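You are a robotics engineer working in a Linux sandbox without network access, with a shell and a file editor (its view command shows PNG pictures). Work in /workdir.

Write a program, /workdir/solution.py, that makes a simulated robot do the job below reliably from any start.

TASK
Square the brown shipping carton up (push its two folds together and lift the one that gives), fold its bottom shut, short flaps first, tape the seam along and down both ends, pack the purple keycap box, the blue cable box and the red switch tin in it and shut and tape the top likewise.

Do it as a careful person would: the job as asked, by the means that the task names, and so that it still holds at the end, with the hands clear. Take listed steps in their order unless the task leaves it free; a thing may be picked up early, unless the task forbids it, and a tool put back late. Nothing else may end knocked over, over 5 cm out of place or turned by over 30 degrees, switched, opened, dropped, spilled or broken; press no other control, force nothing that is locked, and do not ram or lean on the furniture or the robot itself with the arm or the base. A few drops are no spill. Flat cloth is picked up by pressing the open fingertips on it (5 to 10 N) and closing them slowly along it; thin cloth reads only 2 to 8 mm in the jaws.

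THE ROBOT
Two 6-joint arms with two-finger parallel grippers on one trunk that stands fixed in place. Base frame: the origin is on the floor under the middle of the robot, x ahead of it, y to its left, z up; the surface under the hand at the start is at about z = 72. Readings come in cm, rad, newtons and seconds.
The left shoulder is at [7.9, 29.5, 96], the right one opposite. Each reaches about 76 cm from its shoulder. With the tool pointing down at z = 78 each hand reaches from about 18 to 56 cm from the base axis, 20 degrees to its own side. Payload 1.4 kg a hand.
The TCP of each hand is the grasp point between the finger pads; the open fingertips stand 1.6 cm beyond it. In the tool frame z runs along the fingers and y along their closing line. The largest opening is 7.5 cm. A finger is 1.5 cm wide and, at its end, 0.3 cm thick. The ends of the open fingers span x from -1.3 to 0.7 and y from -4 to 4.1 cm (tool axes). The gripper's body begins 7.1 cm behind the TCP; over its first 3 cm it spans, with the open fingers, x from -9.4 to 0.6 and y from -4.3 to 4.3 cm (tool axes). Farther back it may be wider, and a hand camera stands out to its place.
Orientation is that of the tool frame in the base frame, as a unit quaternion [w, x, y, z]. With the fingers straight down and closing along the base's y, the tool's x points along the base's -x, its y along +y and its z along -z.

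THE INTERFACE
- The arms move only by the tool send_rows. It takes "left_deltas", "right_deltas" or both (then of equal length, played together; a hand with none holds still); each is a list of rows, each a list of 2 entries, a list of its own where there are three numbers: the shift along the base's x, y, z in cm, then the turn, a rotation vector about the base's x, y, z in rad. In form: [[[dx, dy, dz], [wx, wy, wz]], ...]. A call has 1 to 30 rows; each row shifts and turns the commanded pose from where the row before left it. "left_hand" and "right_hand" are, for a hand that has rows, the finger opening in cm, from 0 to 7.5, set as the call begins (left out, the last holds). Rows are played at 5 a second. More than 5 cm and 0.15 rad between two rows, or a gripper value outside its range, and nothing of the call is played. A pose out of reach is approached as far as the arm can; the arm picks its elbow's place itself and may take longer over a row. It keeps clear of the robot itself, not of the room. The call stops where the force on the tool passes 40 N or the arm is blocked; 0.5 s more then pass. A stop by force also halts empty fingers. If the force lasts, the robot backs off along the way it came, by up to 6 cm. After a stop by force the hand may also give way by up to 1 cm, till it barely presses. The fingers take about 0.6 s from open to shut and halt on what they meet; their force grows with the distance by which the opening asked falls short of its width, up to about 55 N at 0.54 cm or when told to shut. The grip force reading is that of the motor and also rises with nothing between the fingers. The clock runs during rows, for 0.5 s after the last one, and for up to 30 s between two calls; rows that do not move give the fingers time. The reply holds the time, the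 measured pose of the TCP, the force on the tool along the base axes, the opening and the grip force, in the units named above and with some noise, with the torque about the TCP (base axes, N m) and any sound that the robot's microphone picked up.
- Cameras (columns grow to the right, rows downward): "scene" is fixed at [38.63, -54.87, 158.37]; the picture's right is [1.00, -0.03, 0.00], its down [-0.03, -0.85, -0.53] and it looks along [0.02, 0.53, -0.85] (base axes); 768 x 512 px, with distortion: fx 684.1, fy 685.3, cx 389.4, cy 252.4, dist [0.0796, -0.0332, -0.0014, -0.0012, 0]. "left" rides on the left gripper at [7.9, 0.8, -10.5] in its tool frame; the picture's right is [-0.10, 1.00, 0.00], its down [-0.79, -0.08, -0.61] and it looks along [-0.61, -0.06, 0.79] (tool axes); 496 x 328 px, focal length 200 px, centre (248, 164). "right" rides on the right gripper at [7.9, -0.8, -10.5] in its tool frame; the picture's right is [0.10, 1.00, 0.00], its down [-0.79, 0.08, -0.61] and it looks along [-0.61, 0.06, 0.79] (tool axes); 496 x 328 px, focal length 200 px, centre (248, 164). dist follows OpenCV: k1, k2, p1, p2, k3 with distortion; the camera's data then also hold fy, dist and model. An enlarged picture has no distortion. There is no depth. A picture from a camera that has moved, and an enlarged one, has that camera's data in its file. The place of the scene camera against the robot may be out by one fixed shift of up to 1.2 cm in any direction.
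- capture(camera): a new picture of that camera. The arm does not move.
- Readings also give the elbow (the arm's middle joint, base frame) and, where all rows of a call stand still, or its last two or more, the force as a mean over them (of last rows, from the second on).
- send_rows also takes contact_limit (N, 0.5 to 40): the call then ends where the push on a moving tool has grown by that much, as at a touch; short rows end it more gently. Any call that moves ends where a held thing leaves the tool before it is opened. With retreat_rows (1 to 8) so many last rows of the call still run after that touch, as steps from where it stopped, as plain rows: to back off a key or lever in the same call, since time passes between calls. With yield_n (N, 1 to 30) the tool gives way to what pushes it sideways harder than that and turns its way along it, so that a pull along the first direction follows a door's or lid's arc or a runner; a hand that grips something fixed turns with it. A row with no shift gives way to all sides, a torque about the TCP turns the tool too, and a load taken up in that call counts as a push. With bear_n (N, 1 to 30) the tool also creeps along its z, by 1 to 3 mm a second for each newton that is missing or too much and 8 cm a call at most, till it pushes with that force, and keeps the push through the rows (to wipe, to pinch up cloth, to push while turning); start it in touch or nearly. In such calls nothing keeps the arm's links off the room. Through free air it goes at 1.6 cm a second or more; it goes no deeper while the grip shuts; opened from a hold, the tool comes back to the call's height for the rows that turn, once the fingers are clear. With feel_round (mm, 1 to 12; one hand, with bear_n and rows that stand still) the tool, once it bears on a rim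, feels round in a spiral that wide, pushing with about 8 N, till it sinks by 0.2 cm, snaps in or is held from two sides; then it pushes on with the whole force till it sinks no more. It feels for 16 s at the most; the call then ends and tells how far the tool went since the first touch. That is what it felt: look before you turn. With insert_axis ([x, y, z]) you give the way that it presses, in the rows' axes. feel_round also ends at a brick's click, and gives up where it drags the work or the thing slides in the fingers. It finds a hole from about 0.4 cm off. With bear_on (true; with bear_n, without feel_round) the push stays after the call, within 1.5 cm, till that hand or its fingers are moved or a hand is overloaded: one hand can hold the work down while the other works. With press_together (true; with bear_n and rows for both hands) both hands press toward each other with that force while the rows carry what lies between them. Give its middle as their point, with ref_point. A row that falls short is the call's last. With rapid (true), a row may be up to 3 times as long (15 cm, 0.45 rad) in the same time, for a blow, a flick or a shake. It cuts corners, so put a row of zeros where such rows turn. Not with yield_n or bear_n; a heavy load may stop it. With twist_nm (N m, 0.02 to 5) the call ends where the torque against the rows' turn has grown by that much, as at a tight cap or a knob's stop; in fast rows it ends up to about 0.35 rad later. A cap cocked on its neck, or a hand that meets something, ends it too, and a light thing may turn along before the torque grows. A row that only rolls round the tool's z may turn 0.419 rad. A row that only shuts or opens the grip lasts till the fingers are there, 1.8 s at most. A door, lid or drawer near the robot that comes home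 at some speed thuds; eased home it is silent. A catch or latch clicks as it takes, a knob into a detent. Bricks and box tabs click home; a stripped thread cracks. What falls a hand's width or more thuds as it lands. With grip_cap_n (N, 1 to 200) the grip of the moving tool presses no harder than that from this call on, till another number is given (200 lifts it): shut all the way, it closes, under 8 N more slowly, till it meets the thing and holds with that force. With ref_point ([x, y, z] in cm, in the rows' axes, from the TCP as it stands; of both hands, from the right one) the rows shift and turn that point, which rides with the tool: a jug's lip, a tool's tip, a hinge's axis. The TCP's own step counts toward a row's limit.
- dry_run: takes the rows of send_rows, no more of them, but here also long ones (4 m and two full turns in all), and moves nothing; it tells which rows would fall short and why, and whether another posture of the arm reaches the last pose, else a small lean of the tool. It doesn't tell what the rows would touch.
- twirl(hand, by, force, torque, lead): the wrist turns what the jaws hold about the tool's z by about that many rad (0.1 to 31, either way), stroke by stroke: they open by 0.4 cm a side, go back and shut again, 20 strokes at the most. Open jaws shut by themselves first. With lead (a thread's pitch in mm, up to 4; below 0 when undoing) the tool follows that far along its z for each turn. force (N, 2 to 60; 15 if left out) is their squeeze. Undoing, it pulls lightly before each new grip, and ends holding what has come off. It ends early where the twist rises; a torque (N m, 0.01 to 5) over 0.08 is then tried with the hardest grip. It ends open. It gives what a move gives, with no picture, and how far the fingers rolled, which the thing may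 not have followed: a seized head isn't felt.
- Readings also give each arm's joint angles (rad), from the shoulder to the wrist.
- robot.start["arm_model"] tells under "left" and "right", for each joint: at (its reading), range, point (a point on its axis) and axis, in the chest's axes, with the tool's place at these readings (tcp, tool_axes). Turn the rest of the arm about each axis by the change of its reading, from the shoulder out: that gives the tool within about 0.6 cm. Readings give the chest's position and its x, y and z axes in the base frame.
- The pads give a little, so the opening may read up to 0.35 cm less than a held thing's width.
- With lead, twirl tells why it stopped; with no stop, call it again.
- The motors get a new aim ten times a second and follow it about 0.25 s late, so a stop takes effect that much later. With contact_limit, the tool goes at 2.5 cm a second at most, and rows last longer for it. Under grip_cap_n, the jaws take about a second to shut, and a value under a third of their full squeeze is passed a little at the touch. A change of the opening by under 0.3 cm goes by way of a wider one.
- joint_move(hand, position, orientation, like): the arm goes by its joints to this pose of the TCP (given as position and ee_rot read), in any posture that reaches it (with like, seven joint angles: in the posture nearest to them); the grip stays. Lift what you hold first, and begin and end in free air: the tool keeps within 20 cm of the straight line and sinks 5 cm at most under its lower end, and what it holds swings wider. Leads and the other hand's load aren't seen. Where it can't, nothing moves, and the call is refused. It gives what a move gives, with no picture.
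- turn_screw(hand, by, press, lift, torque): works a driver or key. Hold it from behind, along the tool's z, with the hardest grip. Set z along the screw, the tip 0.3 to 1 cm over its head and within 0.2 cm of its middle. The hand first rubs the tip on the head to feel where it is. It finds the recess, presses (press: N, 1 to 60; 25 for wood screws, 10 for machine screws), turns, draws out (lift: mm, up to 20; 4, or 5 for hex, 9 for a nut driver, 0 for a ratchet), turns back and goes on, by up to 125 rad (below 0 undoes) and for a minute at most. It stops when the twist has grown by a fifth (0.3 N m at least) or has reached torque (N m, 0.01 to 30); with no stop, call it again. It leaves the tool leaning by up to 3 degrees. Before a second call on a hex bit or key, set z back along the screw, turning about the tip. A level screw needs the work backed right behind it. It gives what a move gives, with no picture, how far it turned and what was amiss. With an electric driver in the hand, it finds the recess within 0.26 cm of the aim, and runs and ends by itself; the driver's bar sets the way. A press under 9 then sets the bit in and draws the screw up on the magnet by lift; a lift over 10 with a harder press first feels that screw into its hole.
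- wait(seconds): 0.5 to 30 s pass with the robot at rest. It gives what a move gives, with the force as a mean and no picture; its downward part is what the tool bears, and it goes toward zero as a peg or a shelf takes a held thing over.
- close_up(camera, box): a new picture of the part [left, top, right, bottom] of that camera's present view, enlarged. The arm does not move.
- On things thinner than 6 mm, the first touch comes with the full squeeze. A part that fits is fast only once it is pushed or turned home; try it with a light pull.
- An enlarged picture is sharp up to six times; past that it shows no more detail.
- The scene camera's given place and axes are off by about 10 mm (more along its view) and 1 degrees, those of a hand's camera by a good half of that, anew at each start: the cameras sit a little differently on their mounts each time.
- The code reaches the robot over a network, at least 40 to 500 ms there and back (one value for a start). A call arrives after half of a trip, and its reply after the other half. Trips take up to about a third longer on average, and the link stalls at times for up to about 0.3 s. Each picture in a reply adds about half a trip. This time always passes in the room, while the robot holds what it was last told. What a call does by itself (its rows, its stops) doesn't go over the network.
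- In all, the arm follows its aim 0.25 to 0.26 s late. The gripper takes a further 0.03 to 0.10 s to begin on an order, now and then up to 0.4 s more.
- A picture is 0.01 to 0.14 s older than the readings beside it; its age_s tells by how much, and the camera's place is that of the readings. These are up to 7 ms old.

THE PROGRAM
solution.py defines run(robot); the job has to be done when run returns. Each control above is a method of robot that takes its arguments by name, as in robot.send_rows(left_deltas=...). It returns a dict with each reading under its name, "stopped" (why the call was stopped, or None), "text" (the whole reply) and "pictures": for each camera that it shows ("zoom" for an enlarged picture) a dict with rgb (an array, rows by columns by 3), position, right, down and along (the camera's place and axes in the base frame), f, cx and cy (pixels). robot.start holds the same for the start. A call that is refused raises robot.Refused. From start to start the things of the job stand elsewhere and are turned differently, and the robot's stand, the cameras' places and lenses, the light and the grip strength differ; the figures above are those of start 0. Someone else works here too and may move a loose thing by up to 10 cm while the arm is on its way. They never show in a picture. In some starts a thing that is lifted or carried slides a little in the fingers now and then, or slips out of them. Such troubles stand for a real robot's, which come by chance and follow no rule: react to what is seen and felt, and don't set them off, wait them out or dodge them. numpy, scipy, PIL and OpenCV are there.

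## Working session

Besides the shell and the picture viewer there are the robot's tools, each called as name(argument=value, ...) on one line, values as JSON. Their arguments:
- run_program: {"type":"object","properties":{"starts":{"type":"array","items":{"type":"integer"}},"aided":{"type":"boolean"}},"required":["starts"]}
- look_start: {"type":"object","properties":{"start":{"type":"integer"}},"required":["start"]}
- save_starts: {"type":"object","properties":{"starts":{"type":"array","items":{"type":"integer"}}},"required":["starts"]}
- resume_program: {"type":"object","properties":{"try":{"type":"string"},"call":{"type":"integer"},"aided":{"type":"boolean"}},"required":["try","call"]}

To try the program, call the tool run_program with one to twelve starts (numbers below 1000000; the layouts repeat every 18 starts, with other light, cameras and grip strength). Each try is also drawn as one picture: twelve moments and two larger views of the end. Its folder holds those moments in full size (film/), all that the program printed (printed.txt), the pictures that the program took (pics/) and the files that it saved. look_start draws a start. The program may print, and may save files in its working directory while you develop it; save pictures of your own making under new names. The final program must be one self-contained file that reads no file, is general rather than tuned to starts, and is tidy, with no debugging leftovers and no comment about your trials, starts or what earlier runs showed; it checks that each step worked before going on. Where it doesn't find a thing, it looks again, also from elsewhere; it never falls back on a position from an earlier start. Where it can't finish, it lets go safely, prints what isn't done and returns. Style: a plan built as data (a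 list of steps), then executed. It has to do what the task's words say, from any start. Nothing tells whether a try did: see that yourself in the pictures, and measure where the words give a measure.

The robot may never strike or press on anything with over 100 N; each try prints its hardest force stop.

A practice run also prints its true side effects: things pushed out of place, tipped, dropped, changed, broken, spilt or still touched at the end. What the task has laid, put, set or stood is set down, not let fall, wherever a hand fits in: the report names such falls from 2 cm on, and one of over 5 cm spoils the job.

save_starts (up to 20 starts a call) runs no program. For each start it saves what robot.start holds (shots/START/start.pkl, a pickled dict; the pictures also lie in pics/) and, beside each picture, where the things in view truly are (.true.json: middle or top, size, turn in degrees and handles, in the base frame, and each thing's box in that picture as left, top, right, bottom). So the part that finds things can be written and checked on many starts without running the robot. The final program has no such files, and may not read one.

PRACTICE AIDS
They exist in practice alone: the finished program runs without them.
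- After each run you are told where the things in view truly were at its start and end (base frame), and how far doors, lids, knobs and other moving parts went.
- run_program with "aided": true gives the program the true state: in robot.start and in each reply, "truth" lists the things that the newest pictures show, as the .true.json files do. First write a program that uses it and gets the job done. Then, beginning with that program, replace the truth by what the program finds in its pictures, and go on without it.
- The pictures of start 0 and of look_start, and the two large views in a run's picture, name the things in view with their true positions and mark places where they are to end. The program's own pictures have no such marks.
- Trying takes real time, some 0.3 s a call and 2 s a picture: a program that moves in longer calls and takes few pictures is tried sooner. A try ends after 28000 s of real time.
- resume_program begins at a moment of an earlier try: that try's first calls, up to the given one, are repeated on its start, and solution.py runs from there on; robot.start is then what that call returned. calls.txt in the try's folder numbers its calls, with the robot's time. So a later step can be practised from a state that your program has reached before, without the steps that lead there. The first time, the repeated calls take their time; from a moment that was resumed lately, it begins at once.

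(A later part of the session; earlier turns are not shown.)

```bash
cd /workdir/src; cat f_see.py g_items.py h_gun.py i_square.py t1.py t2.py ed.py
```

```text
    # ---- finding things

    def pictures(self, point, width):
        """Pictures of the cameras that have a point in view."""
        def shows(arm):
            p, R = arm.pose
            way = (point - p) @ R - Eyes.LENS
            return norm(way) < 50 and unit(way) @ Eyes.SIGHT > .6
        return [self.eyes.scene(point, width)] + [self.eyes.hand(arm) for arm in self.body.arms if shows(arm)]

    def inside_board(self, points):
        return ((22, 38) - np.abs((np.atleast_2d(points)[:, :2] - self.board[:2]) @ rz(self.board[2])[:2, :2])).min(1)

    def ground(self, place):
        """The height from the board's top at which a thing rests."""
        return float(np.interp(self.inside_board(place)[0], (-4, -.3, 0), (-.9, -.1, 0)))

    def spot(self, thing, pictures, middle, reach):
        """Look for an item or the gun round a place in these pictures; tells whether it is there."""
        plan = plan_view(pictures, thing.tone, middle, reach, BOARD + (4.5 if thing is self.gun else 2.5))
        if thing is self.gun:
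            places = [match(plan, middle, gun_shape, range(0, 360, 6))[1:]]
        else:
            places = [place for place in blobs(plan, middle, thing.size[0] * thing.size[1])
                      if box_gap(np.array([[*place[:2], BOARD + 3, 0]]), stack(self.gun.bulk())) > 2]
        if thing.x is not None:
            places.insert(0, (thing.x, thing.y, thing.turn))

        def shape(x):
            return replace(thing, x=x[0], y=x[1], turn=x[2], lean=x[3:]).boxes()
        fits = [self.eyes.locate(shape, np.r_[place, self.ground(place), 0, 0], (1, 1, 7, .07, 1, 1), pictures,
                                 tone=thing.tone, spans=(28, 7), pitch=.5) for place in places]
        best = max(fits, key=lambda fit: fit.share * min(fit.count, 40), default=None)
        DEBUG_SPOT(thing, best)
        if best is None or best.share < .6 or best.count < 20:
            return False
        (thing.x, thing.y, thing.turn), thing.lean = best.x[:3], best.x[3:]
        return True

    def peer(self, arm, point):
        """A hand's picture of a point from high up, on the arm's own side of it."""
        out = point - arm.base
        R = rz(bearing(out)) @ ry(-np.clip((norm(out[:2]) - 45) * 1.2, -10, 30)) @ DOWN
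        self.go(arm, (point - R @ (Eyes.SIGHT * 34 + Eyes.LENS), R), 7.5)
        return self.eyes.hand(arm)

    def find(self, thing):
        """Locate an item or the gun: where it was last seen, else all over the board. Gives how far it had moved."""
        known = thing.x is not None
        last = thing.centre if known else vec(*self.board[:2], BOARD) + Y * (-28 if thing is self.gun else 28)
        if not (known and self.spot(thing, self.pictures(last, 60), last, 24)):
            arm = self.right if thing is self.gun else self.left
            for point in last, last + X * 8, last - X * 8, last - Y * arm.sign * 20, last - Y * arm.sign * 35:
                if self.spot(thing, [self.peer(arm, point), self.eyes.scene()], point, 32):
                    break
            else:
                raise Trouble(f'the {thing.name} is not to be seen')
        return norm(thing.centre - last)

    def survey(self):
        """Find the gun and the things to pack."""
        self.gun = Gun(None, None, 0)
        self.find(self.gun)
        self.go(self.right, self.right.away)
        middle = vec(*self.board[:2], BOARD) + Y * 30
        pictures = [self.eyes.scene(middle, 80), self.peer(self.left, middle)]
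        for item in self.items.values():
            if not self.spot(item, pictures, middle, 32):
                self.find(item)

    def silhouette_search(self, picture):
        """The place and turn, far round the last known ones, at which the carton best covers the brown in a picture."""
        carton = self.carton
        brown = cv2.resize((picture.tones['card'] - .5) * picture.free, None, fx=.2, fy=.2, interpolation=cv2.INTER_AREA)
        signs = np.mgrid[-1:2:2, -1:2:2, -1:2:2].reshape(3, -1).T
        origin = vec(carton.x, carton.y, 0)
        corners = np.vstack([centre + (signs * half) @ axes.T for centre, axes, half in carton.boxes()]) - origin

        def cover(change):
            mask = np.zeros_like(brown)
            pixels = picture.project(corners @ rz(change[2]).T + origin + (*change[:2], 0)) / 5
            cv2.fillConvexPoly(mask, cv2.convexHull(np.rint(pixels).astype('int32')), 1)
            return (mask * brown).sum()
        return max(np.mgrid[-14:15:2, -14:15:2, -36:37:12].reshape(3, -1).T, key=cover) + (carton.x, carton.y, carton.turn)

    def see_carton(self, flaps=0., corner=1.5, tilt=.3):
        """Locate the carton, with so much doubt about the angles of flaps and corner. Gives how far it had moved."""
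        carton, before = self.carton, self.carton.centre
        spread = np.r_[1.2, 1.2, 5, corner, np.broadcast_to(flaps, 4) + 1.5, .1 + tilt / 6, tilt, tilt]

        def shaped(x):
            return replace(carton, x=x[0], y=x[1], turn=x[2], corner=x[3], flaps=x[4:8], lean=x[8:])

        def fit_from(place):
            return self.eyes.locate(lambda x: shaped(x).boxes(), np.r_[place, carton.corner, carton.flaps, 0, 0, 0],
                                    spread, pictures)
        for attempt in range(3):
            if attempt == 2:
                self.stand_back()
            pictures = self.pictures(before, 90 if attempt else 62)
            fit = fit_from(self.silhouette_search(pictures[0]) if attempt else (carton.x, carton.y, carton.turn))
            DEBUG_CARTON(shaped(fit.x), fit, pictures)
            if fit.share > .7 and fit.count > 30:
                self.carton = shaped(fit.x)
                return norm(self.carton.centre - before) + abs(self.carton.turn - carton.turn) / 6
        raise Trouble('the carton is not as it should be')

    def approach(self, look, hovers, gap):
        """Bring the hands to hovers() and look again, until the thing has stayed where it was."""
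        for _ in range(4):
            for arm, goal in hovers().items():
                self.go(arm, goal, gap)
            if look() < 1.5:
                return
        raise Trouble('the thing does not stay where it is')

    # ---- picking and placing the things to pack

    def surroundings(self, item):
        """What a hand must not touch while it handles an item."""
        others = [box for other in self.items.values() if other is not item for box in other.boxes()]
        return stack([*zip(*self.obstacles(BOARD - 1.5)), *others, *self.gun.bulk()])

    def fits(self, arm, pose, boxes, gap, spare=0):
        """Whether the hand can be at a pose, and come to it from above."""
        return all(arm.margin(at) > .02 + spare / 8 and self.body.room(arm, arm.joints(at), boxes, gap) > .4 + spare / 2
                   for at in (pose, (pose[0] + Z * 3, pose[1])))

    @staticmethod
    def holding(item, grasp):
        """The hand's pose for a grasp: its turn, its leans along and across the item, its offset and its depth."""
        turn, along, across, offset, depth = grasp
        axes = rz(item.turn * (not item.round) + turn)
        return tip(item.centre + axes @ (-offset, 0, item.size[2] / 2 - depth), axes @ rx(across) @ ry(along) @ DOWN)[:2]

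    def packing_grasps(self, item):
        """Shallow grasps near one end with the camera raised, with which the hand fits into the carton."""
        return [(turn, 8, 0, max(item.size[0] / 2 - 2.9, 0), 1.7) for turn in range(0, 360, 30 if item.round else 180)]

    def any_grasps(self, item):
        return sorted(((turn, along, across, 0, 2.2) for turn in range(0, 360, 30 if item.round else 180)
                       for along in range(-40, 31, 10) for across in (0, -8, 8, -16, 16, -24, 24, -32, 32)),
                      key=lambda grasp: abs(grasp[1]) + 6 * abs(grasp[2]))

    def usable(self, item, grasps, spare=0):
        boxes = self.surroundings(item)
        return (grasp for grasp in grasps if self.fits(self.left, self.holding(item, grasp), boxes, 7.5, spare))

    def pick(self, item, grasps):
        """Take an item with the left hand and lift it a little. Gives the grasp that was used."""
        arm, body = self.left, self.body

        def hovers():
            nonlocal grasp
            grasp = next(self.usable(item, grasps, .5), None) or next(self.usable(item, grasps), None)
            if grasp is None:
                raise Trouble(f'no way to take the {item.name}')
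            p, R = self.holding(item, grasp)
            return {arm: (p - R[:, 2] * 7, R)}
        grasp = None
        self.approach(lambda: self.find(item), hovers, 7.5)
        p, R = self.holding(item, grasp)
        body.move({arm: (p - R[:, 2] * 3, R)}, step=1.5)
        body.settle(arm)
        body.move({arm: (p, R)}, step=1)
        body.grip(arm, 0)
        self.check_grip(arm, item.size[1], item.name)
        ball = item.size[2] / 2
        spots = np.mgrid[-1:2, -1:2:2, 0:1].reshape(3, -1).T * (vec(*item.size) / 2 - ball) @ rz(item.turn).T + item.centre
        arm.load = 1., (item.centre - p) @ R, np.c_[(spots - p) @ R, np.full(6, ball)]
        body.move({arm: (p - R[:, 2] * 6, R)}, step=1.5)
        self.check_grip(arm, item.size[1], item.name)
        return grasp

    def check_grip(self, arm, width, name):
        if not -.7 < arm.gap - width < 1.2:
            raise Trouble(f'the {name} is not in the hand')

    def shelf_places(self, item):
        """Level, bare places clear of the work where an item can wait and be taken for packing, nearest first."""
        others = stack([box for other in self.items.values() if other is not item for box in other.boxes()])
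        options = sorted(np.mgrid[26:53:2, 20:42:1.5, 0:360:90].reshape(3, -1).T,
                         key=lambda place: norm(place[:2] - (item.x, item.y)) / 3 - abs(place[0] - SHELF[0]))
        for x, y, turn in options:
            points = np.mgrid[-1:1.1:.25, -1:1.1:.5, 0:1].reshape(3, -1).T * item.size / 2 @ rz(turn).T + (x, y, BOARD)
            inside = self.inside_board(points)
            cells = np.rint(((points - (x, y, 0)) * 1.3 + (x, y, 0) - SHELF)[:, :2] * 3).astype(int) + len(self.bare) // 2
            level, on_board = inside.max() < -1, np.median(inside) > 1.8
            cluttered = (self.bare[tuple(cells.T)] < 0) & (inside < -2)
            if (level or on_board) and points[:, 1].min() > 19 and cluttered.mean() < .05 \
                    and box_gap(np.c_[points + Z, np.zeros(len(points))], others) > 3.5:
                yield dict(x=x, y=y, turn=turn, lean=vec(-.9 * level, 0, 0))

    def ready(self, item, spare=0):
        """Whether an item lies clear of the work and can be taken for packing."""
        edge = min(centre[1] - np.abs(axes[1]) @ half for centre, axes, half in item.boxes())
        return edge > 17 and any(self.usable(item, self.packing_grasps(item), spare))

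    def set_aside(self, name):
        """Move an item to where it is out of the way and can be taken for packing, unless it lies so."""
        item, arm, body = self.items[name], self.left, self.body
        if self.ready(item):
            return
        turn, along, across, offset, depth = self.pick(item, self.any_grasps(item))
        boxes, before, load = self.surroundings(item), dict(vars(item)), arm.load
        arm.load = None
        for place in self.shelf_places(replace(item)):
            vars(item).update(place)
            p, R = self.holding(item, (turn + place['turn'] * item.round, along, across / 2, offset, depth))
            if self.fits(arm, (p, R), boxes, 7.5) and arm.margin((p, R)) > .1 and self.ready(item, 1):
                break
        else:
            vars(item).update(before)
            p, R = self.holding(item, (turn, along, across, offset, depth))
        arm.load = load
        body.travel(arm, (p + Z * 6, R), self.obstacles(BOARD + 3.5))
        self.check_grip(arm, item.size[1], item.name)
        body.move({arm: [(p + Z * 1.5, R), (p + Z * .7, R), (p, R, -Z * 2)]}, step=1.5)
        arm.load = None
        body.grip(arm, 7.5)
        body.move({arm: (p - R[:, 2] * 8, R)})
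        self.find(item)
        if not self.ready(item):
            raise Trouble(f'the {name} could not be set aside')

    # ---- the tape gun

    def gun_grasp(self, gun, hold):
        return gun.centre + rz(gun.turn) @ Gun.GRIP, rz(gun.turn) @ hold

    def grasp_gun(self, hold):
        """Shut the right hand on the gun's handle, with this orientation in the gun's axes."""
        arm, body = self.right, self.body

        def hovers():
            p, R = self.gun_grasp(self.gun, hold)
            return {arm: (p + Z * 8, R)}
        self.approach(lambda: self.find(self.gun), hovers, 6)
        p, R = self.gun_grasp(self.gun, hold)
        body.move({arm: (p + Z * 4, R)}, step=2)
        body.move({arm: (p, R)}, step=1.2)
        body.settle(arm)
        body.grip(arm, 0)
        self.check_grip(arm, 2.1, Gun.name)

    def slide_gun(self, target):
        """Slide and turn the lying gun to another place."""
        arm, body = self.right, self.body

        def way(hold):
            a, b = (vec(gun.x, gun.y, gun.turn) for gun in (self.gun, target))
            return [self.gun_grasp(Gun(*place), hold) for place in np.linspace(a, b, 8)]
        hold = max((ry(lean) @ DOWN for lean in (0, -10, -20)), key=lambda hold: min(.15, *map(arm.margin, way(hold))))
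        self.grasp_gun(hold)
        poses = way(hold)
        body.move({arm: [(p + Z * .5, R, Z * 2) for p, R in poses] + poses[-1:]})
        self.gun = replace(target)
        body.grip(arm, 6)
        body.move({arm: arm.by(Z * 10)})
        if self.find(self.gun) > 3 or abs(wrap(self.gun.turn - target.turn)) > 12:
            raise Trouble('the tape gun did not go where it should')

    def turn_gun(self):
        """Lay the gun aside, turned so that the hand can take it with the camera toward its nose."""
        home = self.gun_home = self.gun_home or replace(self.gun)
        options = [Gun(np.clip(home.x, 38, 48), home.y - 5, turn) for turn in range(45, 100, 5)]
        self.slide_gun(max(options, key=lambda gun: min(.2, self.right.margin(self.gun_grasp(gun, TAPING_HOLD)))))

    # ---- opening the carton

    def align_flat(self):
        """Turn the flat carton between two fingertips till one fold faces each arm."""
        body = self.body
        if abs(self.carton.turn) < 12:
            return

        def fingers(centre, turn, out, up, force):
            goals = {}
            for arm in body.arms:
                way = rz(turn)[:, 0] * arm.sign * np.sign(self.carton.turn)
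                point = vec(*centre[:2], BOARD + up) + way * (12.9 + out)
                reach = point - arm.base
                R = rx(-15 * arm.sign) @ rz(bearing(reach)) @ ry(-np.clip((norm(reach[:2]) - 42) * 1.4, 0, 35)) @ DOWN
                goals[arm] = tip(point, R, -way * force)
            return goals
        self.approach(self.see_carton, lambda: fingers(self.carton.centre, self.carton.turn, 2, 8, 0), 0)
        start, end = np.r_[self.carton.centre[:2], self.carton.turn], vec(max(self.board[0] - 3, 42), self.board[1], 3)
        body.move(fingers(start, start[2], 2, .4, 0), step=1.5)
        body.settle(*body.arms)
        stages = [fingers(place, place[2], 0, .4, 5) for place in np.linspace(start, end, 14)]
        stages += [fingers(end, end[2], 1.5, .5, 0), fingers(end, end[2], 1.5, 9, 0)]
        body.move({arm: [stage[arm] for stage in stages] for arm in body.arms}, step=1)
        self.carton = Carton(*(end[:2] + rz(end[2])[:2, 1] * 7.5), end[2])
        self.stand_back()
        self.see_carton()
        if abs(self.carton.turn) > 12:
            raise Trouble('the flat carton did not turn')

    def square(self):
        """Push the two folds together, lift the right one, and fold the tube past square so that it stays open."""
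        body, left, right = self.body, self.left, self.right

        def stop(up, lean=35, push=(0, 0, 0)):
            axes = self.carton.axes
            return tip(self.carton.at(0, 11.5, up), axes @ rx(-lean) @ DOWN, axes @ push)

        def pusher(out, up, push=(0, 0, 0)):
            axes = self.carton.axes
            return tip(self.carton.at(0, -26 - out, up), axes @ DOWN, axes @ push)
        self.approach(self.see_carton, lambda: {left: stop(8), right: pusher(1.5, 8)}, 0)
        carton = self.carton
        body.move({left: stop(1.8), right: pusher(1.5, 1.8)}, step=2)
        body.settle(left, right)
        body.move({left: stop(.3, push=-Z * 3), right: pusher(1.5, 0, -Z * 3)}, step=1)
        low, floor = carton.local(left.tip)[2], carton.local(right.tip)[2]
        say('touch', low, floor)
        body.move({left: stop(low, push=-Z * 3), right: [pusher(1.5, floor + .25), pusher(0, floor + .2, Y * 4)]}, step=.5)
        for force in 10, 18, 23, 28, 32:
            body.move({left: stop(low, push=(0, -.8 * force, -4)),
                       right: pusher(-1.6, floor + (.3 if force == 10 else 1.2), Y * force)}, step=.5, hold=2)
            span = carton.local(left.tip)[1] - carton.local(right.tip)[1]
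            say(force, span.round(2), carton.local(left.tip), carton.local(right.tip), right.felt(right.tip), truth()[:40])
            if G['T']['c back wall']['now'] < 175:
                break

        def lifter(angle, force):
            spoke = vec(0, -cos(angle), sin(angle))
            fold = vec(0, -10.6, .3) + spoke * 15.4
            R = carton.axes @ ry(-min(angle, 90) / 3) @ rx(-min(angle, 100) / 3.6) @ DOWN
            push = carton.axes @ unit(unit(fold - (0, 11.5, 0)) * .8 + spoke * .2) * -force
            return tip(carton.at(*fold) + R[:, 2] * min(2, 1 + angle / 40) - R[:, 1] * .6 + push * .08, R, push)
        arc = (10, force - 3), (15, 16), (20, 13), (30, 10), (45, 7), (65, 5), (90, 3.5), (105, 3)
        body.move({left: [stop(low, 35 + angle / 6, (0, -.8 * lifter(angle, force)[2][1], -2)) for angle, force in arc],
                   right: [lifter(angle, force) for angle, force in arc]}, step=.7)
        say(truth())
        body.move({left: left.by(vec(0, 12, 14))})
        body.move({right: [lifter(angle, 3) for angle in (112, 120, 127, 133)]}, step=.8)
        body.call('wait', seconds=15)
        say(truth())
        body.move({right: [lifter(angle, 0) for angle in (125, 115, 105, 97, 90, 82)]}, step=.8)
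        body.move({right: right.by(vec(0, -2.5, 4))}, step=1)
        carton.corner = 92
        self.see_carton(corner=8)
        if abs(self.carton.corner - 90) > 20:
            raise Trouble('the carton did not open')

    def stand(self):
        """Tip the tube up by a bottom flap and stand it on its top flaps."""
        body, arm = self.body, self.right

        def hook(pivot, axes, tilt, inward, out, lean=-48):
            return tip(pivot + axes @ ry(tilt) @ (inward - 24.8, 0, 15.5 + out), axes @ ry(lean) @ rz(90) @ DOWN)

        def lying(tilt, inward, out, lower=2):
            carton = self.carton
            pivot = carton.at(12.4, 15 * cos(carton.corner), 0) + carton.axes @ ry(42) @ Z * lower
            return hook(pivot, carton.axes, tilt, inward, out)

        def standing(tilt, inward, lift=0):
            axes = rz(FOLD_AT[2])
            return hook(vec(*FOLD_AT[:2], BOARD + lift) - axes[:, 0] * 7.8, axes, tilt, inward, 0, -20)
        self.approach(self.see_carton, lambda: {arm: lying(0, -2.5, 5)}, 4)
        body.move({arm: [lying(0, -2.5, 5), lying(0, -2.5, -3), lying(0, 2.5, -3), lying(10, 3.2, -2), lying(20, 3.8, -1.4),
                         lying(30, 4.3, -.8), lying(42, 5, 0)]}, step=1.2)
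        body.move({arm: lying(42, 5, 0, 0)}, {arm: 0}, step=.6, hold=3)
        say('pinch', arm.gap, truth())
        body.move({arm: [arm.by(Z * 2), standing(70, 5, 2)]}, step=1.5)
        body.move({arm: standing(70, 5)}, step=.7)
        say('70', truth())
        body.grip(arm, 2.5)
        body.move({arm: [standing(tilt, 4) for tilt in (75, 80, 85, 90)]}, step=.8)
        body.move({arm: arm.by(vec(-1, 0, 7), ry(-10))})
        self.carton = Carton(*FOLD_AT, 'standing', self.carton.corner)
        self.see_carton(corner=5)

def run(robot):
    job=begin(robot); G['v']=1
    job.calibrate(); job.survey(); save(job,'a')
    for n in sorted(job.items,key=lambda n:job.items[n].x): job.set_aside(n)
    save(job,'b'); job.go(job.left,job.left.away); job.turn_gun(); save(job,'c'); job.align_flat(); save(job,'d'); job.square(); save(job,'e'); job.stand(); save(job,'f')
def run(robot):
    job=begin(robot)
    for n in sorted(job.items,key=lambda n:job.items[n].x): job.set_aside(n)
    save(job,'b'); job.go(job.left,job.left.away); G['v']=1; job.turn_gun(); save(job,'c'); job.align_flat(); save(job,'d'); job.square(); save(job,'e'); job.stand(); save(job,'f')
import glob,sys
def sub(a,b):
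    hit=[f for f in sorted(glob.glob('/workdir/src/[a-z]_*.py'))+['/workdir/src/dbg.py'] if a in open(f).read()]
    if len(hit)!=1 or open(hit[0]).read().count(a)!=1: print('!! NOT UNIQUE',hit,a[:70]); return
    s=open(hit[0]).read(); open(hit[0],'w').write(s.replace(a,b))
def method(text):
    """replace the method or function of the same name"""
    import re
    text=text.strip('\n'); m=re.match(r'( *)def (\w+)\(',text); ind,name=m.groups()
    pat=re.compile(r'^%sdef %s\(.*?(?=\n+ {0,%d}\S|\n*\Z)'%(ind,name,len(ind)),re.S|re.M)
    hit=[f for f in sorted(glob.glob('/workdir/src/[a-z]_*.py')) if pat.search(open(f).read())]
    if len(hit)!=1 or len(pat.findall(open(hit[0]).read()))!=1: print('!! NOT UNIQUE',hit,name); return
    s=open(hit[0]).read(); open(hit[0],'w').write(pat.sub(lambda _:text,s))
```

```bash
cd /workdir/dev; grep -n "^def \|^class " p.py; sed -n '/^def prebend/,$p' p.py
```

```text
2:def gun(b):
4:def gt(b,tag=''):
6:def turn_gun(b,hub,yaw):
14:def square(b):
41:def stand(b,to,yaw=10):
58:def sframe(b,end='bottom'):
62:def flap(b,n,end='bottom'):
67:def panels(b,skip=(),end='bottom'):
74:def room(h,path,boxes,gap=0):
80:def shorts(b,upto=118,end="bottom",P=5.5):
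92:def prebend(b,n,end='bottom'):
104:def longs(b,end='bottom',tau=85,top=78):
127:def hold(b,end='bottom',at=5,tilt=40):
133:def gpose(roller,d,al):
136:def jpath(b,h,pose,n=8):
140:def gh(roller,d,al,F=(0,0,0)):
143:def rollat(b): p,R=b.pose('right'); return p+R@RG.T@(ROL-GG)
144:def take_gun(b):
152:def tape(b,end='bottom',AL=-52,P=5.5):
177:def put_gun(b):
def prebend(b,n,end='bottom'):
    H,ax,inw,hl=flap(b,n,end); u=ax*np.sign(ax[0]); Rn=np.column_stack([u,np.cross(Z,u),Z]); bx=panels(b,[n],end)
    def at(a,lean,pit,du,r=5):
        return tip(H+rot(ax,a)@(Z*r-inw*.17)+u*du,rot(ax,lean)@Rn@rot(Y,pit)@DOWN)
    def paths(*k):
        return [at(0,0,*k,r=9),at(0,0,*k)],[at(a,a,*k) for a in(13,27,40,54)],[at(40,40,*k),at(27,27,*k)],[at(27,27,*k,r=10)]
    res=sorted([(round(float(room(h,sum(paths(pit,du),[]),bx,3.5)),2),h,pit,du) for h in SIDES for pit in(0,-10,-20,-30) for du in(-4,-2,0,2,4)],reverse=True); print(res[:3])
    _,h,*k=res[0]; P=paths(*k)
    b.move(**{h:[(P[0][0][0]+Z*1,P[0][0][1]),P[0][0]]},grip={h:3.5}); b.move(**{h:P[0][1]},v=1.5); b.grip(**{h:0})
    b.move(**{h:P[1]},w=.08,hold=10); b.ct('50')
    b.move(**{h:P[2]}); b.grip(**{h:3.5}); b.move(**{h:P[3]}); b.ct('away')
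TAPE=(47,-16,135)
def longs(b,end='bottom',tau=85,top=78):
    o,u,v,Rn=sframe(b,end)
    names=sorted(('front','back'),key=lambda n:-flap(b,n,end)[0][0])
    tips=[flap(b,n,end)[0]+flap(b,n,end)[2]*7.6*np.sin(D(b.T['c %s %s flap'%(n,end)]['now'])) for n in('left','right')]
    m=(tips[0]+tips[1])/2-u*.5; m[2]=o[2]; RH=Rn@rot(Y,-30)@DOWN
    for k,n in enumerate(names):
        H,ax,inw,hl=flap(b,n,end); e=ax*np.sign(ax[1])
        def at(a,dep=3.2,r=5):
            F=rot(ax,a); z=-(Z*np.cos(D(tau))+e*np.sin(D(tau)))
            return tip(H+F@(Z*r-inw*.17)+e*(hl-dep),F@frame(z,x=-Z))
        b.move(left=[(at(0,-4)[0]+Z*2,at(0)[1]),at(0,-2)],grip=dict(left=3.5)); b.move(left=at(0),v=1.5); b.grip(left=0); b.ct('pinch')
        if k==0:
            b.move(right=tip(m+Z*11,RH),grip=dict(right=7.5)); b.move(right=tip(m+Z*4,RH)); b.settle('right'); b.move(right=tip(m-Z*.8,RH,-Z*2),v=1); b.ct('held'); b.pic('right','held')
            b.move(left=[at(a) for a in(15,30,45)],w=.08); b.ct('45'); b.view('45',o,60)
            b.move(right=[tip(m+Z*11-u*2,RH),tip(m+Z*11-v*18,RH)]); b.ct('out')
        else: b.move(left=[at(a) for a in(15,30,45)],w=.08); b.ct('45')
        b.move(left=[at(a) for a in(60,top)],w=.08); b.call('wait',seconds=20); b.ct('top'); b.st('','left')
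        b.move(left=[at(a) for a in(60,43)]); out=at(43,-4)
        if k:
            def mv(x,t):
                Q=rot(Z,(TAPE[2]-np.rad2deg(np.arctan2(v[1],v[0])))*t); return o+(A(*TAPE[:2],o[2])-o)*t+Q@(x[0]-o),Q@x[1]
            b.move(right=PARK['right']); b.move(left=[mv(at(43),t) for t in(.25,.5,.75,1)],v=1.2,w=.07); out=mv(out,1)
        b.grip(left=2.5); b.move(left=out); b.ct('rel')
def hold(b,end='bottom',at=5,tilt=40):
    o,u,v,Rn=sframe(b,end); R=Rn@rot(Y,-5)@rot(X,-tilt)@rot(Z,-90)@DOWN
    b.move(left=[b.by('left',Z*5),tip(o+v*at+Z*8,R)],grip=dict(left=7.5)); b.settle('left')
    for z,g,f in((4.5,7.5,2),(3.5,5.5,5),(2,4,8),(.2,3,9)):
        b.move(left=tip(o+v*at+Z*z,R,-Z*f),grip=dict(left=g),v=.6); b.ct('z%g'%z)
    print(push(b,'left',tipat(b,'left')))
def gpose(roller,d,al):
    x=-Z*np.cos(D(al))+d*np.sin(D(al)); y=-(d*np.cos(D(al))+Z*np.sin(D(al))); G=np.column_stack([x,y,np.cross(x,y)])
    return roller-G@ROL,G
def jpath(b,h,pose,n=8):
    q0=ik(h,*b.want[h])[0]; q1=ik(h,*pose[:2])[0]
    return [(f['p'],f['R']) for f in [fk(h,q0+(q1-q0)*t) for t in np.linspace(0,1,n+1)[1:]]]
GG=A(-5,-1.8,-.3); RG=rot(Y,-20)@rot(Z,180)@DOWN
def gh(roller,d,al,F=(0,0,0)):
    c,G=gpose(roller,d,al); p=c+G@GG
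    return p,G@RG,np.r_[F,np.cross((roller-p)/100,F)]
def rollat(b): p,R=b.pose('right'); return p+R@RG.T@(ROL-GG)
def take_gun(b):
    o,G=gun(b); p=o+G@GG; R=G@RG
    b.move(right=(p+Z*18,b.want['right'][1]),grip=dict(right=6)); b.move(right=jpath(b,'right',(p+Z*9,R))); b.settle('right'); b.pic('right','over')
    b.move(right=(p,R),v=1.5); b.grip(right=0); b.st('gun','right'); gt(b)
    b.mem['gun1']=(p,R)
    b.load['right']=(3.5,RG.T@(A(3,-.5,0)-GG))
    b.move(right=(p+Z*12,R),v=1.5,hold=3); b.st('up','right'); jst(b,'right'); b.pic('right','up'); gt(b)
HIGH=fk('left',A(-.3,-.35,1.75,.6,0,0)); HIGH=(HIGH['p'],HIGH['R'])
def tape(b,end='bottom',AL=-52,P=5.5):
    o,u,v,Rn=sframe(b,end); b.load['right']=(4.2,b.load['right'][1]); st=dict(du=0)
    def g(s,z,al,fs,fz,gain=.5,say=False):
        b.move(right=gh(o+u*st['du']+v*s+Z*z,v,al,v*fs+Z*fz),v=1.2,hold=1)
        r=(rollat(b)-o)@Rn; st['du']=np.clip(st['du']-gain*r[0],-1.5,1.5)
        print(b.n,'%.1f %.1f %d'%(s,z,al),r.round(1),(push(b,'right',rollat(b))@Rn).round(0),'rip'*b.r['text'].count('rip,')+'rip'*('heard: rip' in b.r['text']),'snap'*('snap' in b.r['text']))
        return r
    b.move(right=jpath(b,'right',gh(o-v*15-u*14+Z*3,v,15))); b.move(right=[gh(o-v*15+Z*3,v,15),gh(o-v*15-Z*6.3,v,15)]); g(-14,-6.3,15,0,0,1); b.pic('scene'); gt(b); print(gpose(o-v*14-Z*6.3,v,15)[0])
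    r=g(-12.07,-6.3,15,P,0); w=r[1]
    for z in (-6.3,-4.5,-2.7,-1.2,-.6,0,.5,1,1.5,2):
        r=g(w,z,15,P,0)
        if r[1]>w+1.3: break
    r[2]=min(r[2],z+.6)
    for s in np.arange(r[1],1.5,2.2): r=g(s,r[2],15,0,-7)
    R=rot(Z,-90)@rot(Y,-70)@rot(Z,40)@DOWN; L=o+u*5.3+v*2+Z*.2
    b.move(left=[b.by('left',Z*3+v*2),b.by('left',Z*6+v*2+u*12)]); b.move(left=jpath(b,'left',tip(L+Z*4+u*5,R)),grip=dict(left=0)); b.move(left=tip(L+Z*2,R)); b.move(left=tip(L+Z*.3,R,-Z*12),v=1); b.st('','left'); b.pic('left','l'); b.pic('scene','s'); b.save('m')
    for s,al in((3,0),(5,-25),(7,AL)): r=g(s,r[2],al,0,-6)
    for s in np.arange(8.8,14,.8):
        t=r[2]; r=g(s,t,AL,0,-5)
        if r[2]<t-.8: break
    r=g(r[1],t-2,AL,-2,0)
    for z in (2,2,3.5,5,6.5,7.8): r=g(r[1],t-z,AL,-P,0)
    g(r[1]+2,t-7,AL,0,0); b.ct()
    b.pic('scene','e'); g(15,0,-45,0,0); g(14,7,-20,0,0)
    b.move(left=[tip(L+Z*3,R),tip(L+Z*8+Y*15,R)])
def put_gun(b):
    p,R=b.mem['gun1']; b.move(right=jpath(b,'right',(p+Z*22,R))); b.move(right=(p+Z*3,R)); b.move(right=(p,R),v=1); b.load['right']=None; b.move(right=(p,R)); b.grip(right=6); b.move(right=(p+Z*12,R)); b.move(right=jpath(b,'right',PARK['right']))
```

```bash
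cd /workdir/dev; sed -n '41,92p' p.py; cat ../src/d_vision.py
```

```text
def stand(b,to,yaw=10):
    o,ex,ey,base=cframe(b); h='right'
    Rc=rot(Z,b.T['c']['yaw']+90); P=o+ey*12.2
    Rt=lambda a,Rc=Rc:Rc@rot(Y,a)@rot(Z,90)@DOWN
    def at(t,u,z): return P+Rc@rot(Y,t)@A(u-24.6,0,15.5+z)
    R=Rt(-48); n=Rc@rot(Y,42)@Z
    b.move(right=tip(at(0,-2.5,6)+n*2,R),grip=dict(right=4))
    b.move(right=tip(at(0,-2.5,-3)+n*2,R),v=1.5)
    b.move(right=[tip(at(t,u,z)+n*2,R) for t,u,z in [(0,2.5,-3),(10,3.2,-2),(20,3.8,-1.4),(30,4.3,-.8),(42,5,0)]],v=1.2)
    b.move(right=tip(at(42,5,0),R),v=.6,grip=dict(right=0),hold=3)
    Rn=rot(Z,yaw); Q=A(*to,72.9)-Rn@X*7.8
    def at2(t,u,z): return Q+Rn@rot(Y,t)@A(u-24.6,0,15.5+z)
    b.move(right=[tip(at(42,5,0)+Z*2,R),tip(at2(70,5,0)+Z*2,Rt(-20,Rn))],v=1.5)
    b.move(right=tip(at2(70,5,0),Rt(-20,Rn)),v=.7)
    b.grip(right=2.5)
    b.move(right=[tip(at2(t,4,0),Rt(-20,Rn)) for t in (75,80,85,90)],v=.8)
    b.move(right=b.by(h,Z*7-X*1,rot(Y,-10))); b.ct()
def sframe(b,end='bottom'):
    """standing carton: centre of the upper rim, u (away from the robot), v (left)"""
    c=b.T['c']; Rn=rot(Z,(c['yaw']+180)%180-90); o=(A(*b.T['c left %s flap'%end]['pivot'])+A(*b.T['c right %s flap'%end]['pivot']))/2; o[2]=c['centre'][2]+4.8
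    return o,Rn[:,0],Rn[:,1],Rn
def flap(b,n,end='bottom'):
    """hinge middle, axis (positive folds in), inward direction, half length"""
    t=b.T['c %s %s flap'%(n,end)]; H=A(*t['pivot']); ax=unit([*t['axis'][:2],0]); 
    if np.cross(ax,Z)@(sframe(b,end)[0]-H)<0: ax=-ax
    return H,ax,np.cross(ax,Z),7.15 if n in('left','right') else 10.2
def panels(b,skip=(),end='bottom'):
    out=[]
    for n in('left','right','front','back'):
        H,ax,inw,hl=flap(b,n,end); F=np.column_stack([ax,-inw,Z])
        out.append((H-Z*8.6,F,A(hl,.2,8.6)))
        if n not in skip: F=rot(ax,b.T['c %s %s flap'%(n,end)]['now'])@F; out.append((H+F[:,2]*3.8,F,A(hl,.2,3.8)))
    return out
def room(h,path,boxes,gap=0):
    m=9
    for x in path:
        B,k=balls(h,x[0],x[1],gap); m=min(m,k*10,chestd(B)-1,*[boxd(B,*y).min() for y in boxes])
    return m
PARK={'left':(A(33,24,98),DOWN),'right':(A(33,-42,98),DOWN)}
def shorts(b,upto=118,end="bottom",P=5.5):
    o,u,v,Rn=sframe(b,end); u=flap(b,'left',end)[1]; u=u*np.sign(u[0]); v=np.cross(Z,u); Rn=np.column_stack([u,v,Z])
    def at(h,a,off=.3,r=6,f=0):
        sg=SG[h]; d=Z*np.cos(D(a))-v*sg*np.sin(D(a)); n=v*sg*np.cos(D(a))+Z*np.sin(D(a))
        R=Rn@rot(Y,-5)@rot(X,-sg*np.interp(a,[0,60],[32,42]))@rot(Z,-90*sg)@DOWN
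        return tip(o+v*sg*10.6-Z*.4+d*r+n*(off+.4),R,-n*f)
    go=lambda aa,off=.3,r=6,f=0,**kw:b.move(**{h:[at(h,a,off,r,f*np.interp(a,[10,20,40],[0,.4,1])) for a in aa] for h in SIDES},**kw)
    go([0],3,11,grip=dict(left=7.5,right=7.5)); go([0],2.5)
    for aa in ([10,20],[30,40],[50,60],[75,90],[105,upto]):
        go(aa,f=P,v=.8,hold=2); b.ct('%d'%aa[-1]); print('   ',[push(b,h,tipat(b,h)) for h in SIDES],[b.pose(h)[0]-b.want[h][0] for h in SIDES])
    go([100,80,60],v=1.2); b.ct(' rel')
    b.move(**{h:b.by(h,Z*4+v*SG[h]*12) for h in SIDES})
def prebend(b,n,end='bottom'):
# ---------------------------------------------------------------- vision

class Picture:
    """A picture with its camera, maps of how much each pixel is of a colour, and a mask of what no arm hides."""

    def __init__(self, camera, shot):
        self.camera, self.rgb, self.f = camera, shot['rgb'], shot['f']
        self.centre = vec(shot['cx'], shot['cy']) - .5
        self.pose = self.given = vec(*shot['position']), frame(shot['along'], vec(*shot['right']))
        r, g, b = cv2.split(cv2.GaussianBlur(self.rgb.astype('float32'), (0, 0), .8) + 4)
        self.chroma = np.dstack([np.log(r / b), np.log(g / np.sqrt(r * b))])
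        self.light = np.log((r + g + b) / 3)
        self.free = np.ones_like(self.light)
        self.tones, self.q = {}, None

    def balance(self, grey):
        """Make the colour maps, given the chroma of the grey board."""
        warm, green = cv2.split(self.chroma - np.float32(grey))
        lit = ramp(self.light, 3.2, 3.6)
        self.tones = dict(
            card=ramp(warm, .12, .45) * ramp(np.abs(green - .1 * warm), .16, .08) * ramp(warm, 1.4, 1.1),
            board=ramp(np.hypot(warm / 2, green), .16, .04) * ramp(self.light, 3.7, 4.1),
            purple=ramp(green, -.05, -.35) * ramp(np.abs(warm + .2), .5, .3) * lit,
            blue=ramp(warm, -.1, -.7) * ramp(green, -.25, -.15) * lit,
            red=ramp(green, -.08, -.34) * ramp(warm, .15, .45) * lit,
            tape=ramp(warm, .8, 1.05) * ramp(green, -.15, -.05) * lit,
            bare=ramp(np.abs(warm - .3 * green), .2, .1) * ramp(green, -.1, -.05) * lit)

    def project(self, points, pose=None):
        eye, R = pose or self.pose
        d = (points - eye) @ R
        return self.centre + self.f * d[..., :2] / np.maximum(d[..., 2:], .01)

    def rays(self, pixels, pose):
        return np.c_[(pixels - self.centre) / self.f, np.ones(len(pixels))] @ pose[1].T

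    @staticmethod
    def sample(image, pixels):
        grid = np.clip(pixels, -9, 9999).astype('float32').reshape(len(pixels), -1, 2)
        return cv2.remap(image, grid[..., 0], grid[..., 1], cv2.INTER_LINEAR).reshape(pixels.shape[:-1])

    def hide(self, balls, margin):
        depth = (balls[:, :3] - self.pose[0]) @ self.pose[1][:, 2]
        balls, depth = balls[depth > balls[:, 3] + 1], depth[depth > balls[:, 3] + 1]
        if len(balls):
            ring = np.c_[cos(np.arange(8) * 45), sin(np.arange(8) * 45)]
            pixels = self.project(balls[:, :3])[:, None] + ring * (self.f * (balls[:, 3] + margin) / depth)[:, None, None]
            cv2.fillConvexPoly(self.free, cv2.convexHull(np.clip(pixels, -9999, 9999).reshape(-1, 2).astype('int32')), 0)


def cast(boxes, eye, rays):
    """Depth, face normal and box of each ray's first hit; the depth is a million where it hits nothing."""
    centres, axes, halves = boxes
    start = np.einsum('bi,bij->bj', eye - centres, axes)[:, None]
    way = rays @ axes + 1e-9
    a, b = (-halves[:, None] - start) / way, (halves[:, None] - start) / way
    near = np.minimum(a, b)
    depth = near.max(2)
    depth = np.where((depth < np.maximum(a, b).min(2)) & (depth > 0), depth, 1e6)
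    box, ray = depth.argmin(0), np.arange(len(rays))
    face = near[box, ray].argmax(1)
    return depth[box, ray], -axes[box, :, face] * np.sign(way[box, ray, face])[:, None], box


INNER, OUTER, RIM = range(3)                        # an edge within a thing, against the background, of the board


def outline(picture, pose, boxes, pitch):
    """Visible points on the boxes' outlines: their box, place in it, normal in the picture and kind."""
    centres, axes, halves = boxes
    eyes = np.einsum('bi,bij->bj', pose[0] - centres, axes)
    box, along, places = [], [], []
    for k, (eye, half) in enumerate(zip(eyes, halves)):
        for a, i, j in (0, 1, 2), (1, 2, 0), (2, 0, 1):
            count = int(2 * half[a] / pitch)
            for si, sj in (1, 1), (1, -1), (-1, 1), (-1, -1):
                if (si * eye[i] > half[i]) != (sj * eye[j] > half[j]):
                    points = np.zeros((count, 3))
                    points[:, a], points[:, i], points[:, j] = (2 * np.arange(count) + 1) / max(count, 1) - 1, si, sj
                    box, along, places = box + [k] * count, along + [a] * count, places + [points * half]
    box, places = np.array(box), np.vstack(places)
    points = centres[box] + np.einsum('nij,nj->ni', axes[box], places)
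    pixels, depth = picture.project(points, pose), (points - pose[0]) @ pose[1][:, 2]
    tangent = (picture.project(points + axes[box, :, along] * .1, pose) - pixels) * 10
    length, scale = np.linalg.norm(tangent, axis=1) + 1e-9, picture.f / np.maximum(depth, 1)
    normal = tangent[:, ::-1] * (1, -1) / length[:, None]
    inward = picture.project(points + (centres[box] - points) * .01, pose) - pixels
    normal *= -np.sign((inward * normal).sum(1, keepdims=True))
    (within, face, _), (own, _, hit), (beside, _, _), (beyond, next_face, _) = (
        cast(boxes, pose[0], picture.rays(pixels + normal * scale[:, None] * d, pose)) for d in (-.5, -.02, .08, .5))
    outer = (beyond > 1e5) & (beside > 1e5)
    inner = (beyond < 1e5) & (within < 1e5) & (((face * next_face).sum(1) < .9) | (beyond > depth + 2.5))
    seen = (depth > 4) & ((own > depth - .3) | (hit == box)) & (outer | inner) & (length > scale / 4)
    seen &= picture.sample(picture.free, pixels) > .5
    return box[seen], places[seen], normal[seen], outer[seen].astype(int)


def edge_profiles(picture, tone, pixels, normals, kinds, span):
    """For each point, how much the places along its normal look like the expected edge."""
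    line = pixels[:, None] + np.arange(-span - 2, span + 3)[:, None] * normals[:, None]
    aside = (normals[:, ::-1] * (1.5, -1.5))[:, None]

    def along(image):
        return sum(picture.sample(image, line + k * aside) for k in (-1, 0, 1)) / 3

    def fall(v):
        return (v[:, 1:-3] - v[:, 3:-1]) * .6 + (v[:, :-4] - v[:, 4:]) * .5
    colour, free = along(picture.tones[tone]), along(picture.free) > .99
    inside, outside = colour[:, :-4], colour[:, 4:]
    contrast = np.abs(fall(along(picture.light)))
    contrast /= contrast + .12
    looks = [.7 * ramp(contrast, .15, 1) * inside * outside,
             np.maximum(fall(colour), 0) + .15 * contrast * inside * (1 - .7 * outside),
             np.maximum(fall(along(picture.tones['board'])), 0)]
    return np.choose(kinds[:, None], looks) ** 2 * free[:, :-4] * free[:, 4:]


def search(slopes, profiles, offset, rng, tries=500):
    """A random search for the step that puts most points on edges."""
    span, rows = profiles.shape[1] // 2, np.arange(len(profiles))[:, None]
    strength, ways = np.linalg.svd(slopes, full_matrices=False)[1:]
    ways = np.eye(len(offset)) if len(offset) < 30 else ways[:max(1, (strength > .1 * len(rows) ** .5).sum())]
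    slopes, offset, size = slopes @ ways.T, ways @ offset, (tries, len(ways))
    steps = rng.normal(size=size) * rng.uniform(0, 1.3, (tries, 1)) - offset * rng.integers(0, 2, (tries, 1))
    for share in 4, 4, 6, 6, 9, 9, 14, 14, 20, 20:
        blur = max(span / share, 1)
        soft = cv2.GaussianBlur(cv2.dilate(profiles, np.ones((1, int(blur) | 1))), (0, 1), blur * .8)
        table = np.log(.15 + np.pad(soft, ((0, 0), (1, 1))) * min(1 + blur / 4, 2))
        places = np.clip(np.rint(slopes @ steps.T).astype(int) + span + 1, 0, 2 * span + 2)
        best = steps[np.argsort(2 * ((steps + offset) ** 2).sum(1) - table[rows, places].sum(0))[:40]]
        a, b, c = best[rng.integers(0, 40, (3, tries))]
        jumps = rng.normal(size=size) * (rng.random(size) < 1.5 / len(ways)) * 2.5 / share
        steps = np.vstack([best, a + (b - c) * rng.uniform(0, .8, (tries, 1)) + jumps])
    return steps[0] @ ways


def polish(slopes, profiles, offset, step):
    """Pull the points onto the nearest edges. Gives the step, each point's support and the information matrix."""
    places = np.arange(profiles.shape[1]) - profiles.shape[1] // 2
    for width in 3, 2.5, 2, 1.5, 1.5, 1.2, 1.2:
        now = slopes @ step
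        near = profiles * np.exp(-.5 * ((places - now[:, None]) / width) ** 2)
        mass = near.sum(1)
        support = mass / (mass + .3)
        weighted = slopes.T * support / 4
        information = weighted @ slopes + np.eye(len(step))
        pull = (near @ places / (mass + 1e-9) - now) * (1 + 1.2 / width ** 2)
        step = step + np.linalg.solve(information, weighted @ pull - step - offset)
    return step, support, information


@dataclass
class Fit:
    x: np.ndarray
    spread: np.ndarray
    share: float = 0.                               # of the outline's points that lie on edges
    count: int = 0


def fit_edges(model, guess, spread, pictures, tone='card', spans=(40, 14, 7), pitch=1., start=None):
    """Fit a model's outline to the pictures' edges.

    model(x) gives boxes, the board's rim and the cameras' poses; x is guess + spread @ (unit normal numbers).
    """
    x, rng = np.array(guess if start is None else start, float), np.random.default_rng(0)
    for span in spans:
        boxes, rim, poses = model(x)
        boxes, views = stack(boxes), []
        for picture, pose in zip(pictures, poses):
            box, places, normals, kinds = outline(picture, pose, boxes, pitch)
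            shown = np.zeros(len(rim), bool)
            if len(rim):
                pixels = picture.project(rim, pose)
                across = (np.roll(pixels, -1, 0) - pixels)[:, ::-1] * (-1, 1)
                shown = ((rim - pose[0]) @ pose[1][:, 2] > 6) & (picture.sample(picture.free, pixels) > .5)
                shown &= cast(boxes, pose[0], picture.rays(pixels, pose))[0] > 1e5
                normals = np.vstack([normals, across[shown] / np.linalg.norm(across[shown], axis=1, keepdims=True)])
            views.append((box, places, shown, normals, np.r_[kinds, np.full(shown.sum(), RIM)]))

        def draw(x):
            boxes, rim, poses = model(x)
            centres, axes, _ = stack(boxes)
            return [picture.project(np.vstack([centres[box] + np.einsum('nij,nj->ni', axes[box], places), rim[shown]]), pose)
                    for picture, pose, (box, places, shown, _, _) in zip(pictures, poses, views)]
        drawn = draw(x)
        normals, kinds = np.vstack([view[3] for view in views]), np.concatenate([view[4] for view in views])
        if (kinds != INNER).sum() < 12:
            return Fit(x, spread)
        slopes = np.column_stack([((np.vstack(draw(x + way / 50)) - np.vstack(drawn)) * normals).sum(1) * 50
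                                  for way in spread.T])
        profiles = np.vstack([edge_profiles(picture, tone, pixels, *view[3:], span)
                              for picture, pixels, view in zip(pictures, drawn, views) if len(pixels)]).astype('float32')
        offset = np.linalg.lstsq(spread, x - guess, rcond=None)[0]
        step = search(slopes, profiles, offset, rng) if span > 10 else 0 * offset
        step, support, information = polish(slopes, profiles, offset, step)
        x = x + spread @ step
    found = support[kinds != INNER] > .4
    DEBUG_FIT(pictures, draw(x), support, kinds)
    return Fit(x, spread @ np.linalg.cholesky(np.linalg.inv(information)), found.mean(), int((support > .4).sum()))


def plan_view(pictures, tone, middle, reach, height):
    """A colour map laid onto a level square, 3 px to the cm with rows along x: +1 where it shows, -1 where not."""
    steps = np.arange(-3 * reach, 3 * reach + 1) / 3
    points = np.stack(np.meshgrid(middle[0] + steps, middle[1] + steps, [height], indexing='ij'), -1)[:, :, 0]
    total, weight = 0, 1e-3
    for picture in pictures:
        pixels = picture.project(points)
        rays = points - picture.pose[0]
        steep = picture.sample(picture.free, pixels) * ramp(-rays[..., 2] / np.linalg.norm(rays, axis=2), .35, .9) ** 2
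        total, weight = total + steep * (2 * picture.sample(picture.tones[tone], pixels) - 1), weight + steep
    return (total / weight).astype('float32')


def match(plan, middle, shape, turns):
    """The best score, x, y and turn of a shape in a plan view. shape(x, y) is +1 on it and -1 on its surround."""
    half = min(len(plan) // 2, 150)
    x, y = np.mgrid[-half:half + 1, -half:half + 1] / 3
    found = []
    for turn in turns:
        kernel = shape(x * cos(turn) + y * sin(turn), y * cos(turn) - x * sin(turn)).astype('float32')
        score = cv2.filter2D(plan, -1, kernel / np.abs(kernel).sum(), borderType=cv2.BORDER_CONSTANT)
        at = np.array(np.unravel_index(score.argmax(), score.shape))
        found.append((float(score.max()), *(middle[:2] + (at - len(plan) // 2) / 3), float(turn)))
    return max(found)


def rectangle(length, width, surround):
    def shape(x, y):
        out = np.maximum(np.abs(x) - length / 2, np.abs(y) - width / 2)
        return 2. * (out < 0) - (out < surround)
    return shape


def gun_shape(x, y):
    out = np.minimum(np.hypot(x, y) - 3.8, np.maximum(np.abs(x + 12.1) - 6.5, np.abs(y + 2.6) - 1.4))
    return 2. * (out < 0) - (out < 1.5)


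def blobs(plan, middle, area):
    """x, y and turn of the patches in a plan view that are of about an area."""
    mask = cv2.morphologyEx((plan > 0).astype('uint8'), cv2.MORPH_CLOSE, np.ones((5, 5)))
    found = []
    for contour in cv2.findContours(mask, cv2.RETR_EXTERNAL, cv2.CHAIN_APPROX_SIMPLE)[0]:
        if .25 < cv2.contourArea(cv2.convexHull(contour)) / 9 / area < 2.8:
            corners = cv2.boxPoints(cv2.minAreaRect(contour))[:, ::-1]
            side = max(np.diff(corners[:3], axis=0), key=norm)
            found.append((*(middle[:2] + (corners.mean(0) - len(plan) // 2) / 3), bearing(side)))
    return found


def nudged(pose, error):
    """A camera's pose, shifted and turned in its own axes."""
    return pose[0] + pose[1] @ error[:3], pose[1] @ spin(error[3:])


class Eyes:
    """The three cameras."""
    SIGHT = vec(-.38, 0, .925)                      # a hand camera's free line of sight, in the tool frame
    LENS = vec(7.9, 0, -10.5)

    def __init__(self, body):
        self.body = body
        self.overview = Picture('scene', body.robot.start['pictures']['scene'])
        self.scene_error = np.zeros(6)
        self.grey = dict.fromkeys(('scene', 'left', 'right'), (-.03, -.02))

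    def true_pose(self, picture):
        if picture.camera == 'scene':
            eye, R = self.overview.given
            moved = nudged((eye, R), self.scene_error)
            return picture.given[0] + moved[0] - eye, moved[1] @ R.T @ picture.given[1]
        arm = getattr(self.body, picture.camera)
        (read_p, read_R), (p, R) = arm.chain(picture.q)[2], arm.place(picture.q)
        turn = R @ read_R.T
        return nudged((p + turn @ (picture.given[0] - read_p), turn @ picture.given[1]), arm.mount)

    def develop(self, camera, shot):
        picture = Picture(camera, shot)
        if camera != 'scene':
            picture.q = getattr(self.body, camera).read
        picture.pose = self.true_pose(picture)
        picture.balance(self.grey[camera])
        for arm in self.body.arms:
            for i, part in enumerate(arm.parts(arm.read)):
                if arm.name != camera or i != 6:
                    picture.hide(part, .45 if arm.name == camera else 1)
        return picture

    def hand(self, arm):
        return self.develop(arm.name, self.body.call('capture', camera=arm.name)['pictures'][arm.name])

    def scene(self, at=None, width=60):
        """The scene camera's whole view, or so many cm of it round a point."""
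        size = vec(*self.overview.light.shape[::-1])
        middle = half = size / 2
        if at is not None:
            half = half * min(1, self.overview.f * width / norm(at - self.overview.given[0]) / size[0])
            middle = np.clip(self.overview.project(at), half, size - half)
        box = np.rint(np.r_[middle - half, middle + half]).astype(int).tolist()
        return self.develop('scene', self.body.call('close_up', camera='scene', box=box)['pictures']['zoom'])

    def learn_grey(self, pictures, middle):
        """Take each camera's colour cast from the board round a point."""
        points = middle + np.mgrid[-16:17, -30:31, 0:1].reshape(3, -1).T
        for camera in {picture.camera for picture in pictures}:
            own, values = [picture for picture in pictures if picture.camera == camera], []
            for picture in own:
                pixels = picture.project(points)
                warm, green, light, free = (picture.sample(image, pixels) for image in (
                    *cv2.split(picture.chroma), picture.light, picture.free))
                values.append(np.c_[warm, green][(free > .99) & (abs(warm + .05) < .3) & (abs(green + .02) < .1) & (light > 4.2)])
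            if sum(map(len, values)) > 50:
                self.grey[camera] = np.median(np.vstack(values), axis=0)
            for picture in own:
                picture.balance(self.grey[camera])

    def locate(self, shape, guess, spread, pictures, **options):
        """Fit the boxes shape(x) to pictures, allowing for what is left of each camera's error."""
        n = len(guess)
        slack = [(.1, .1, .05) if picture.camera == 'scene' else (.2, .2, .3) for picture in pictures]

        def model(x):
            errors = x[n:].reshape(-1, 3)
            return shape(x[:n]), np.zeros((0, 3)), [nudged(picture.pose, vec(a, b, 0, 0, 0, c))
                                                    for picture, (a, b, c) in zip(pictures, errors)]
        fit = fit_edges(model, np.r_[guess, np.zeros(3 * len(pictures))], np.diag(np.r_[spread, np.ravel(slack)]),
                        pictures, **options)
        return replace(fit, x=fit.x[:n], spread=np.linalg.norm(fit.spread[:n], axis=1))
```

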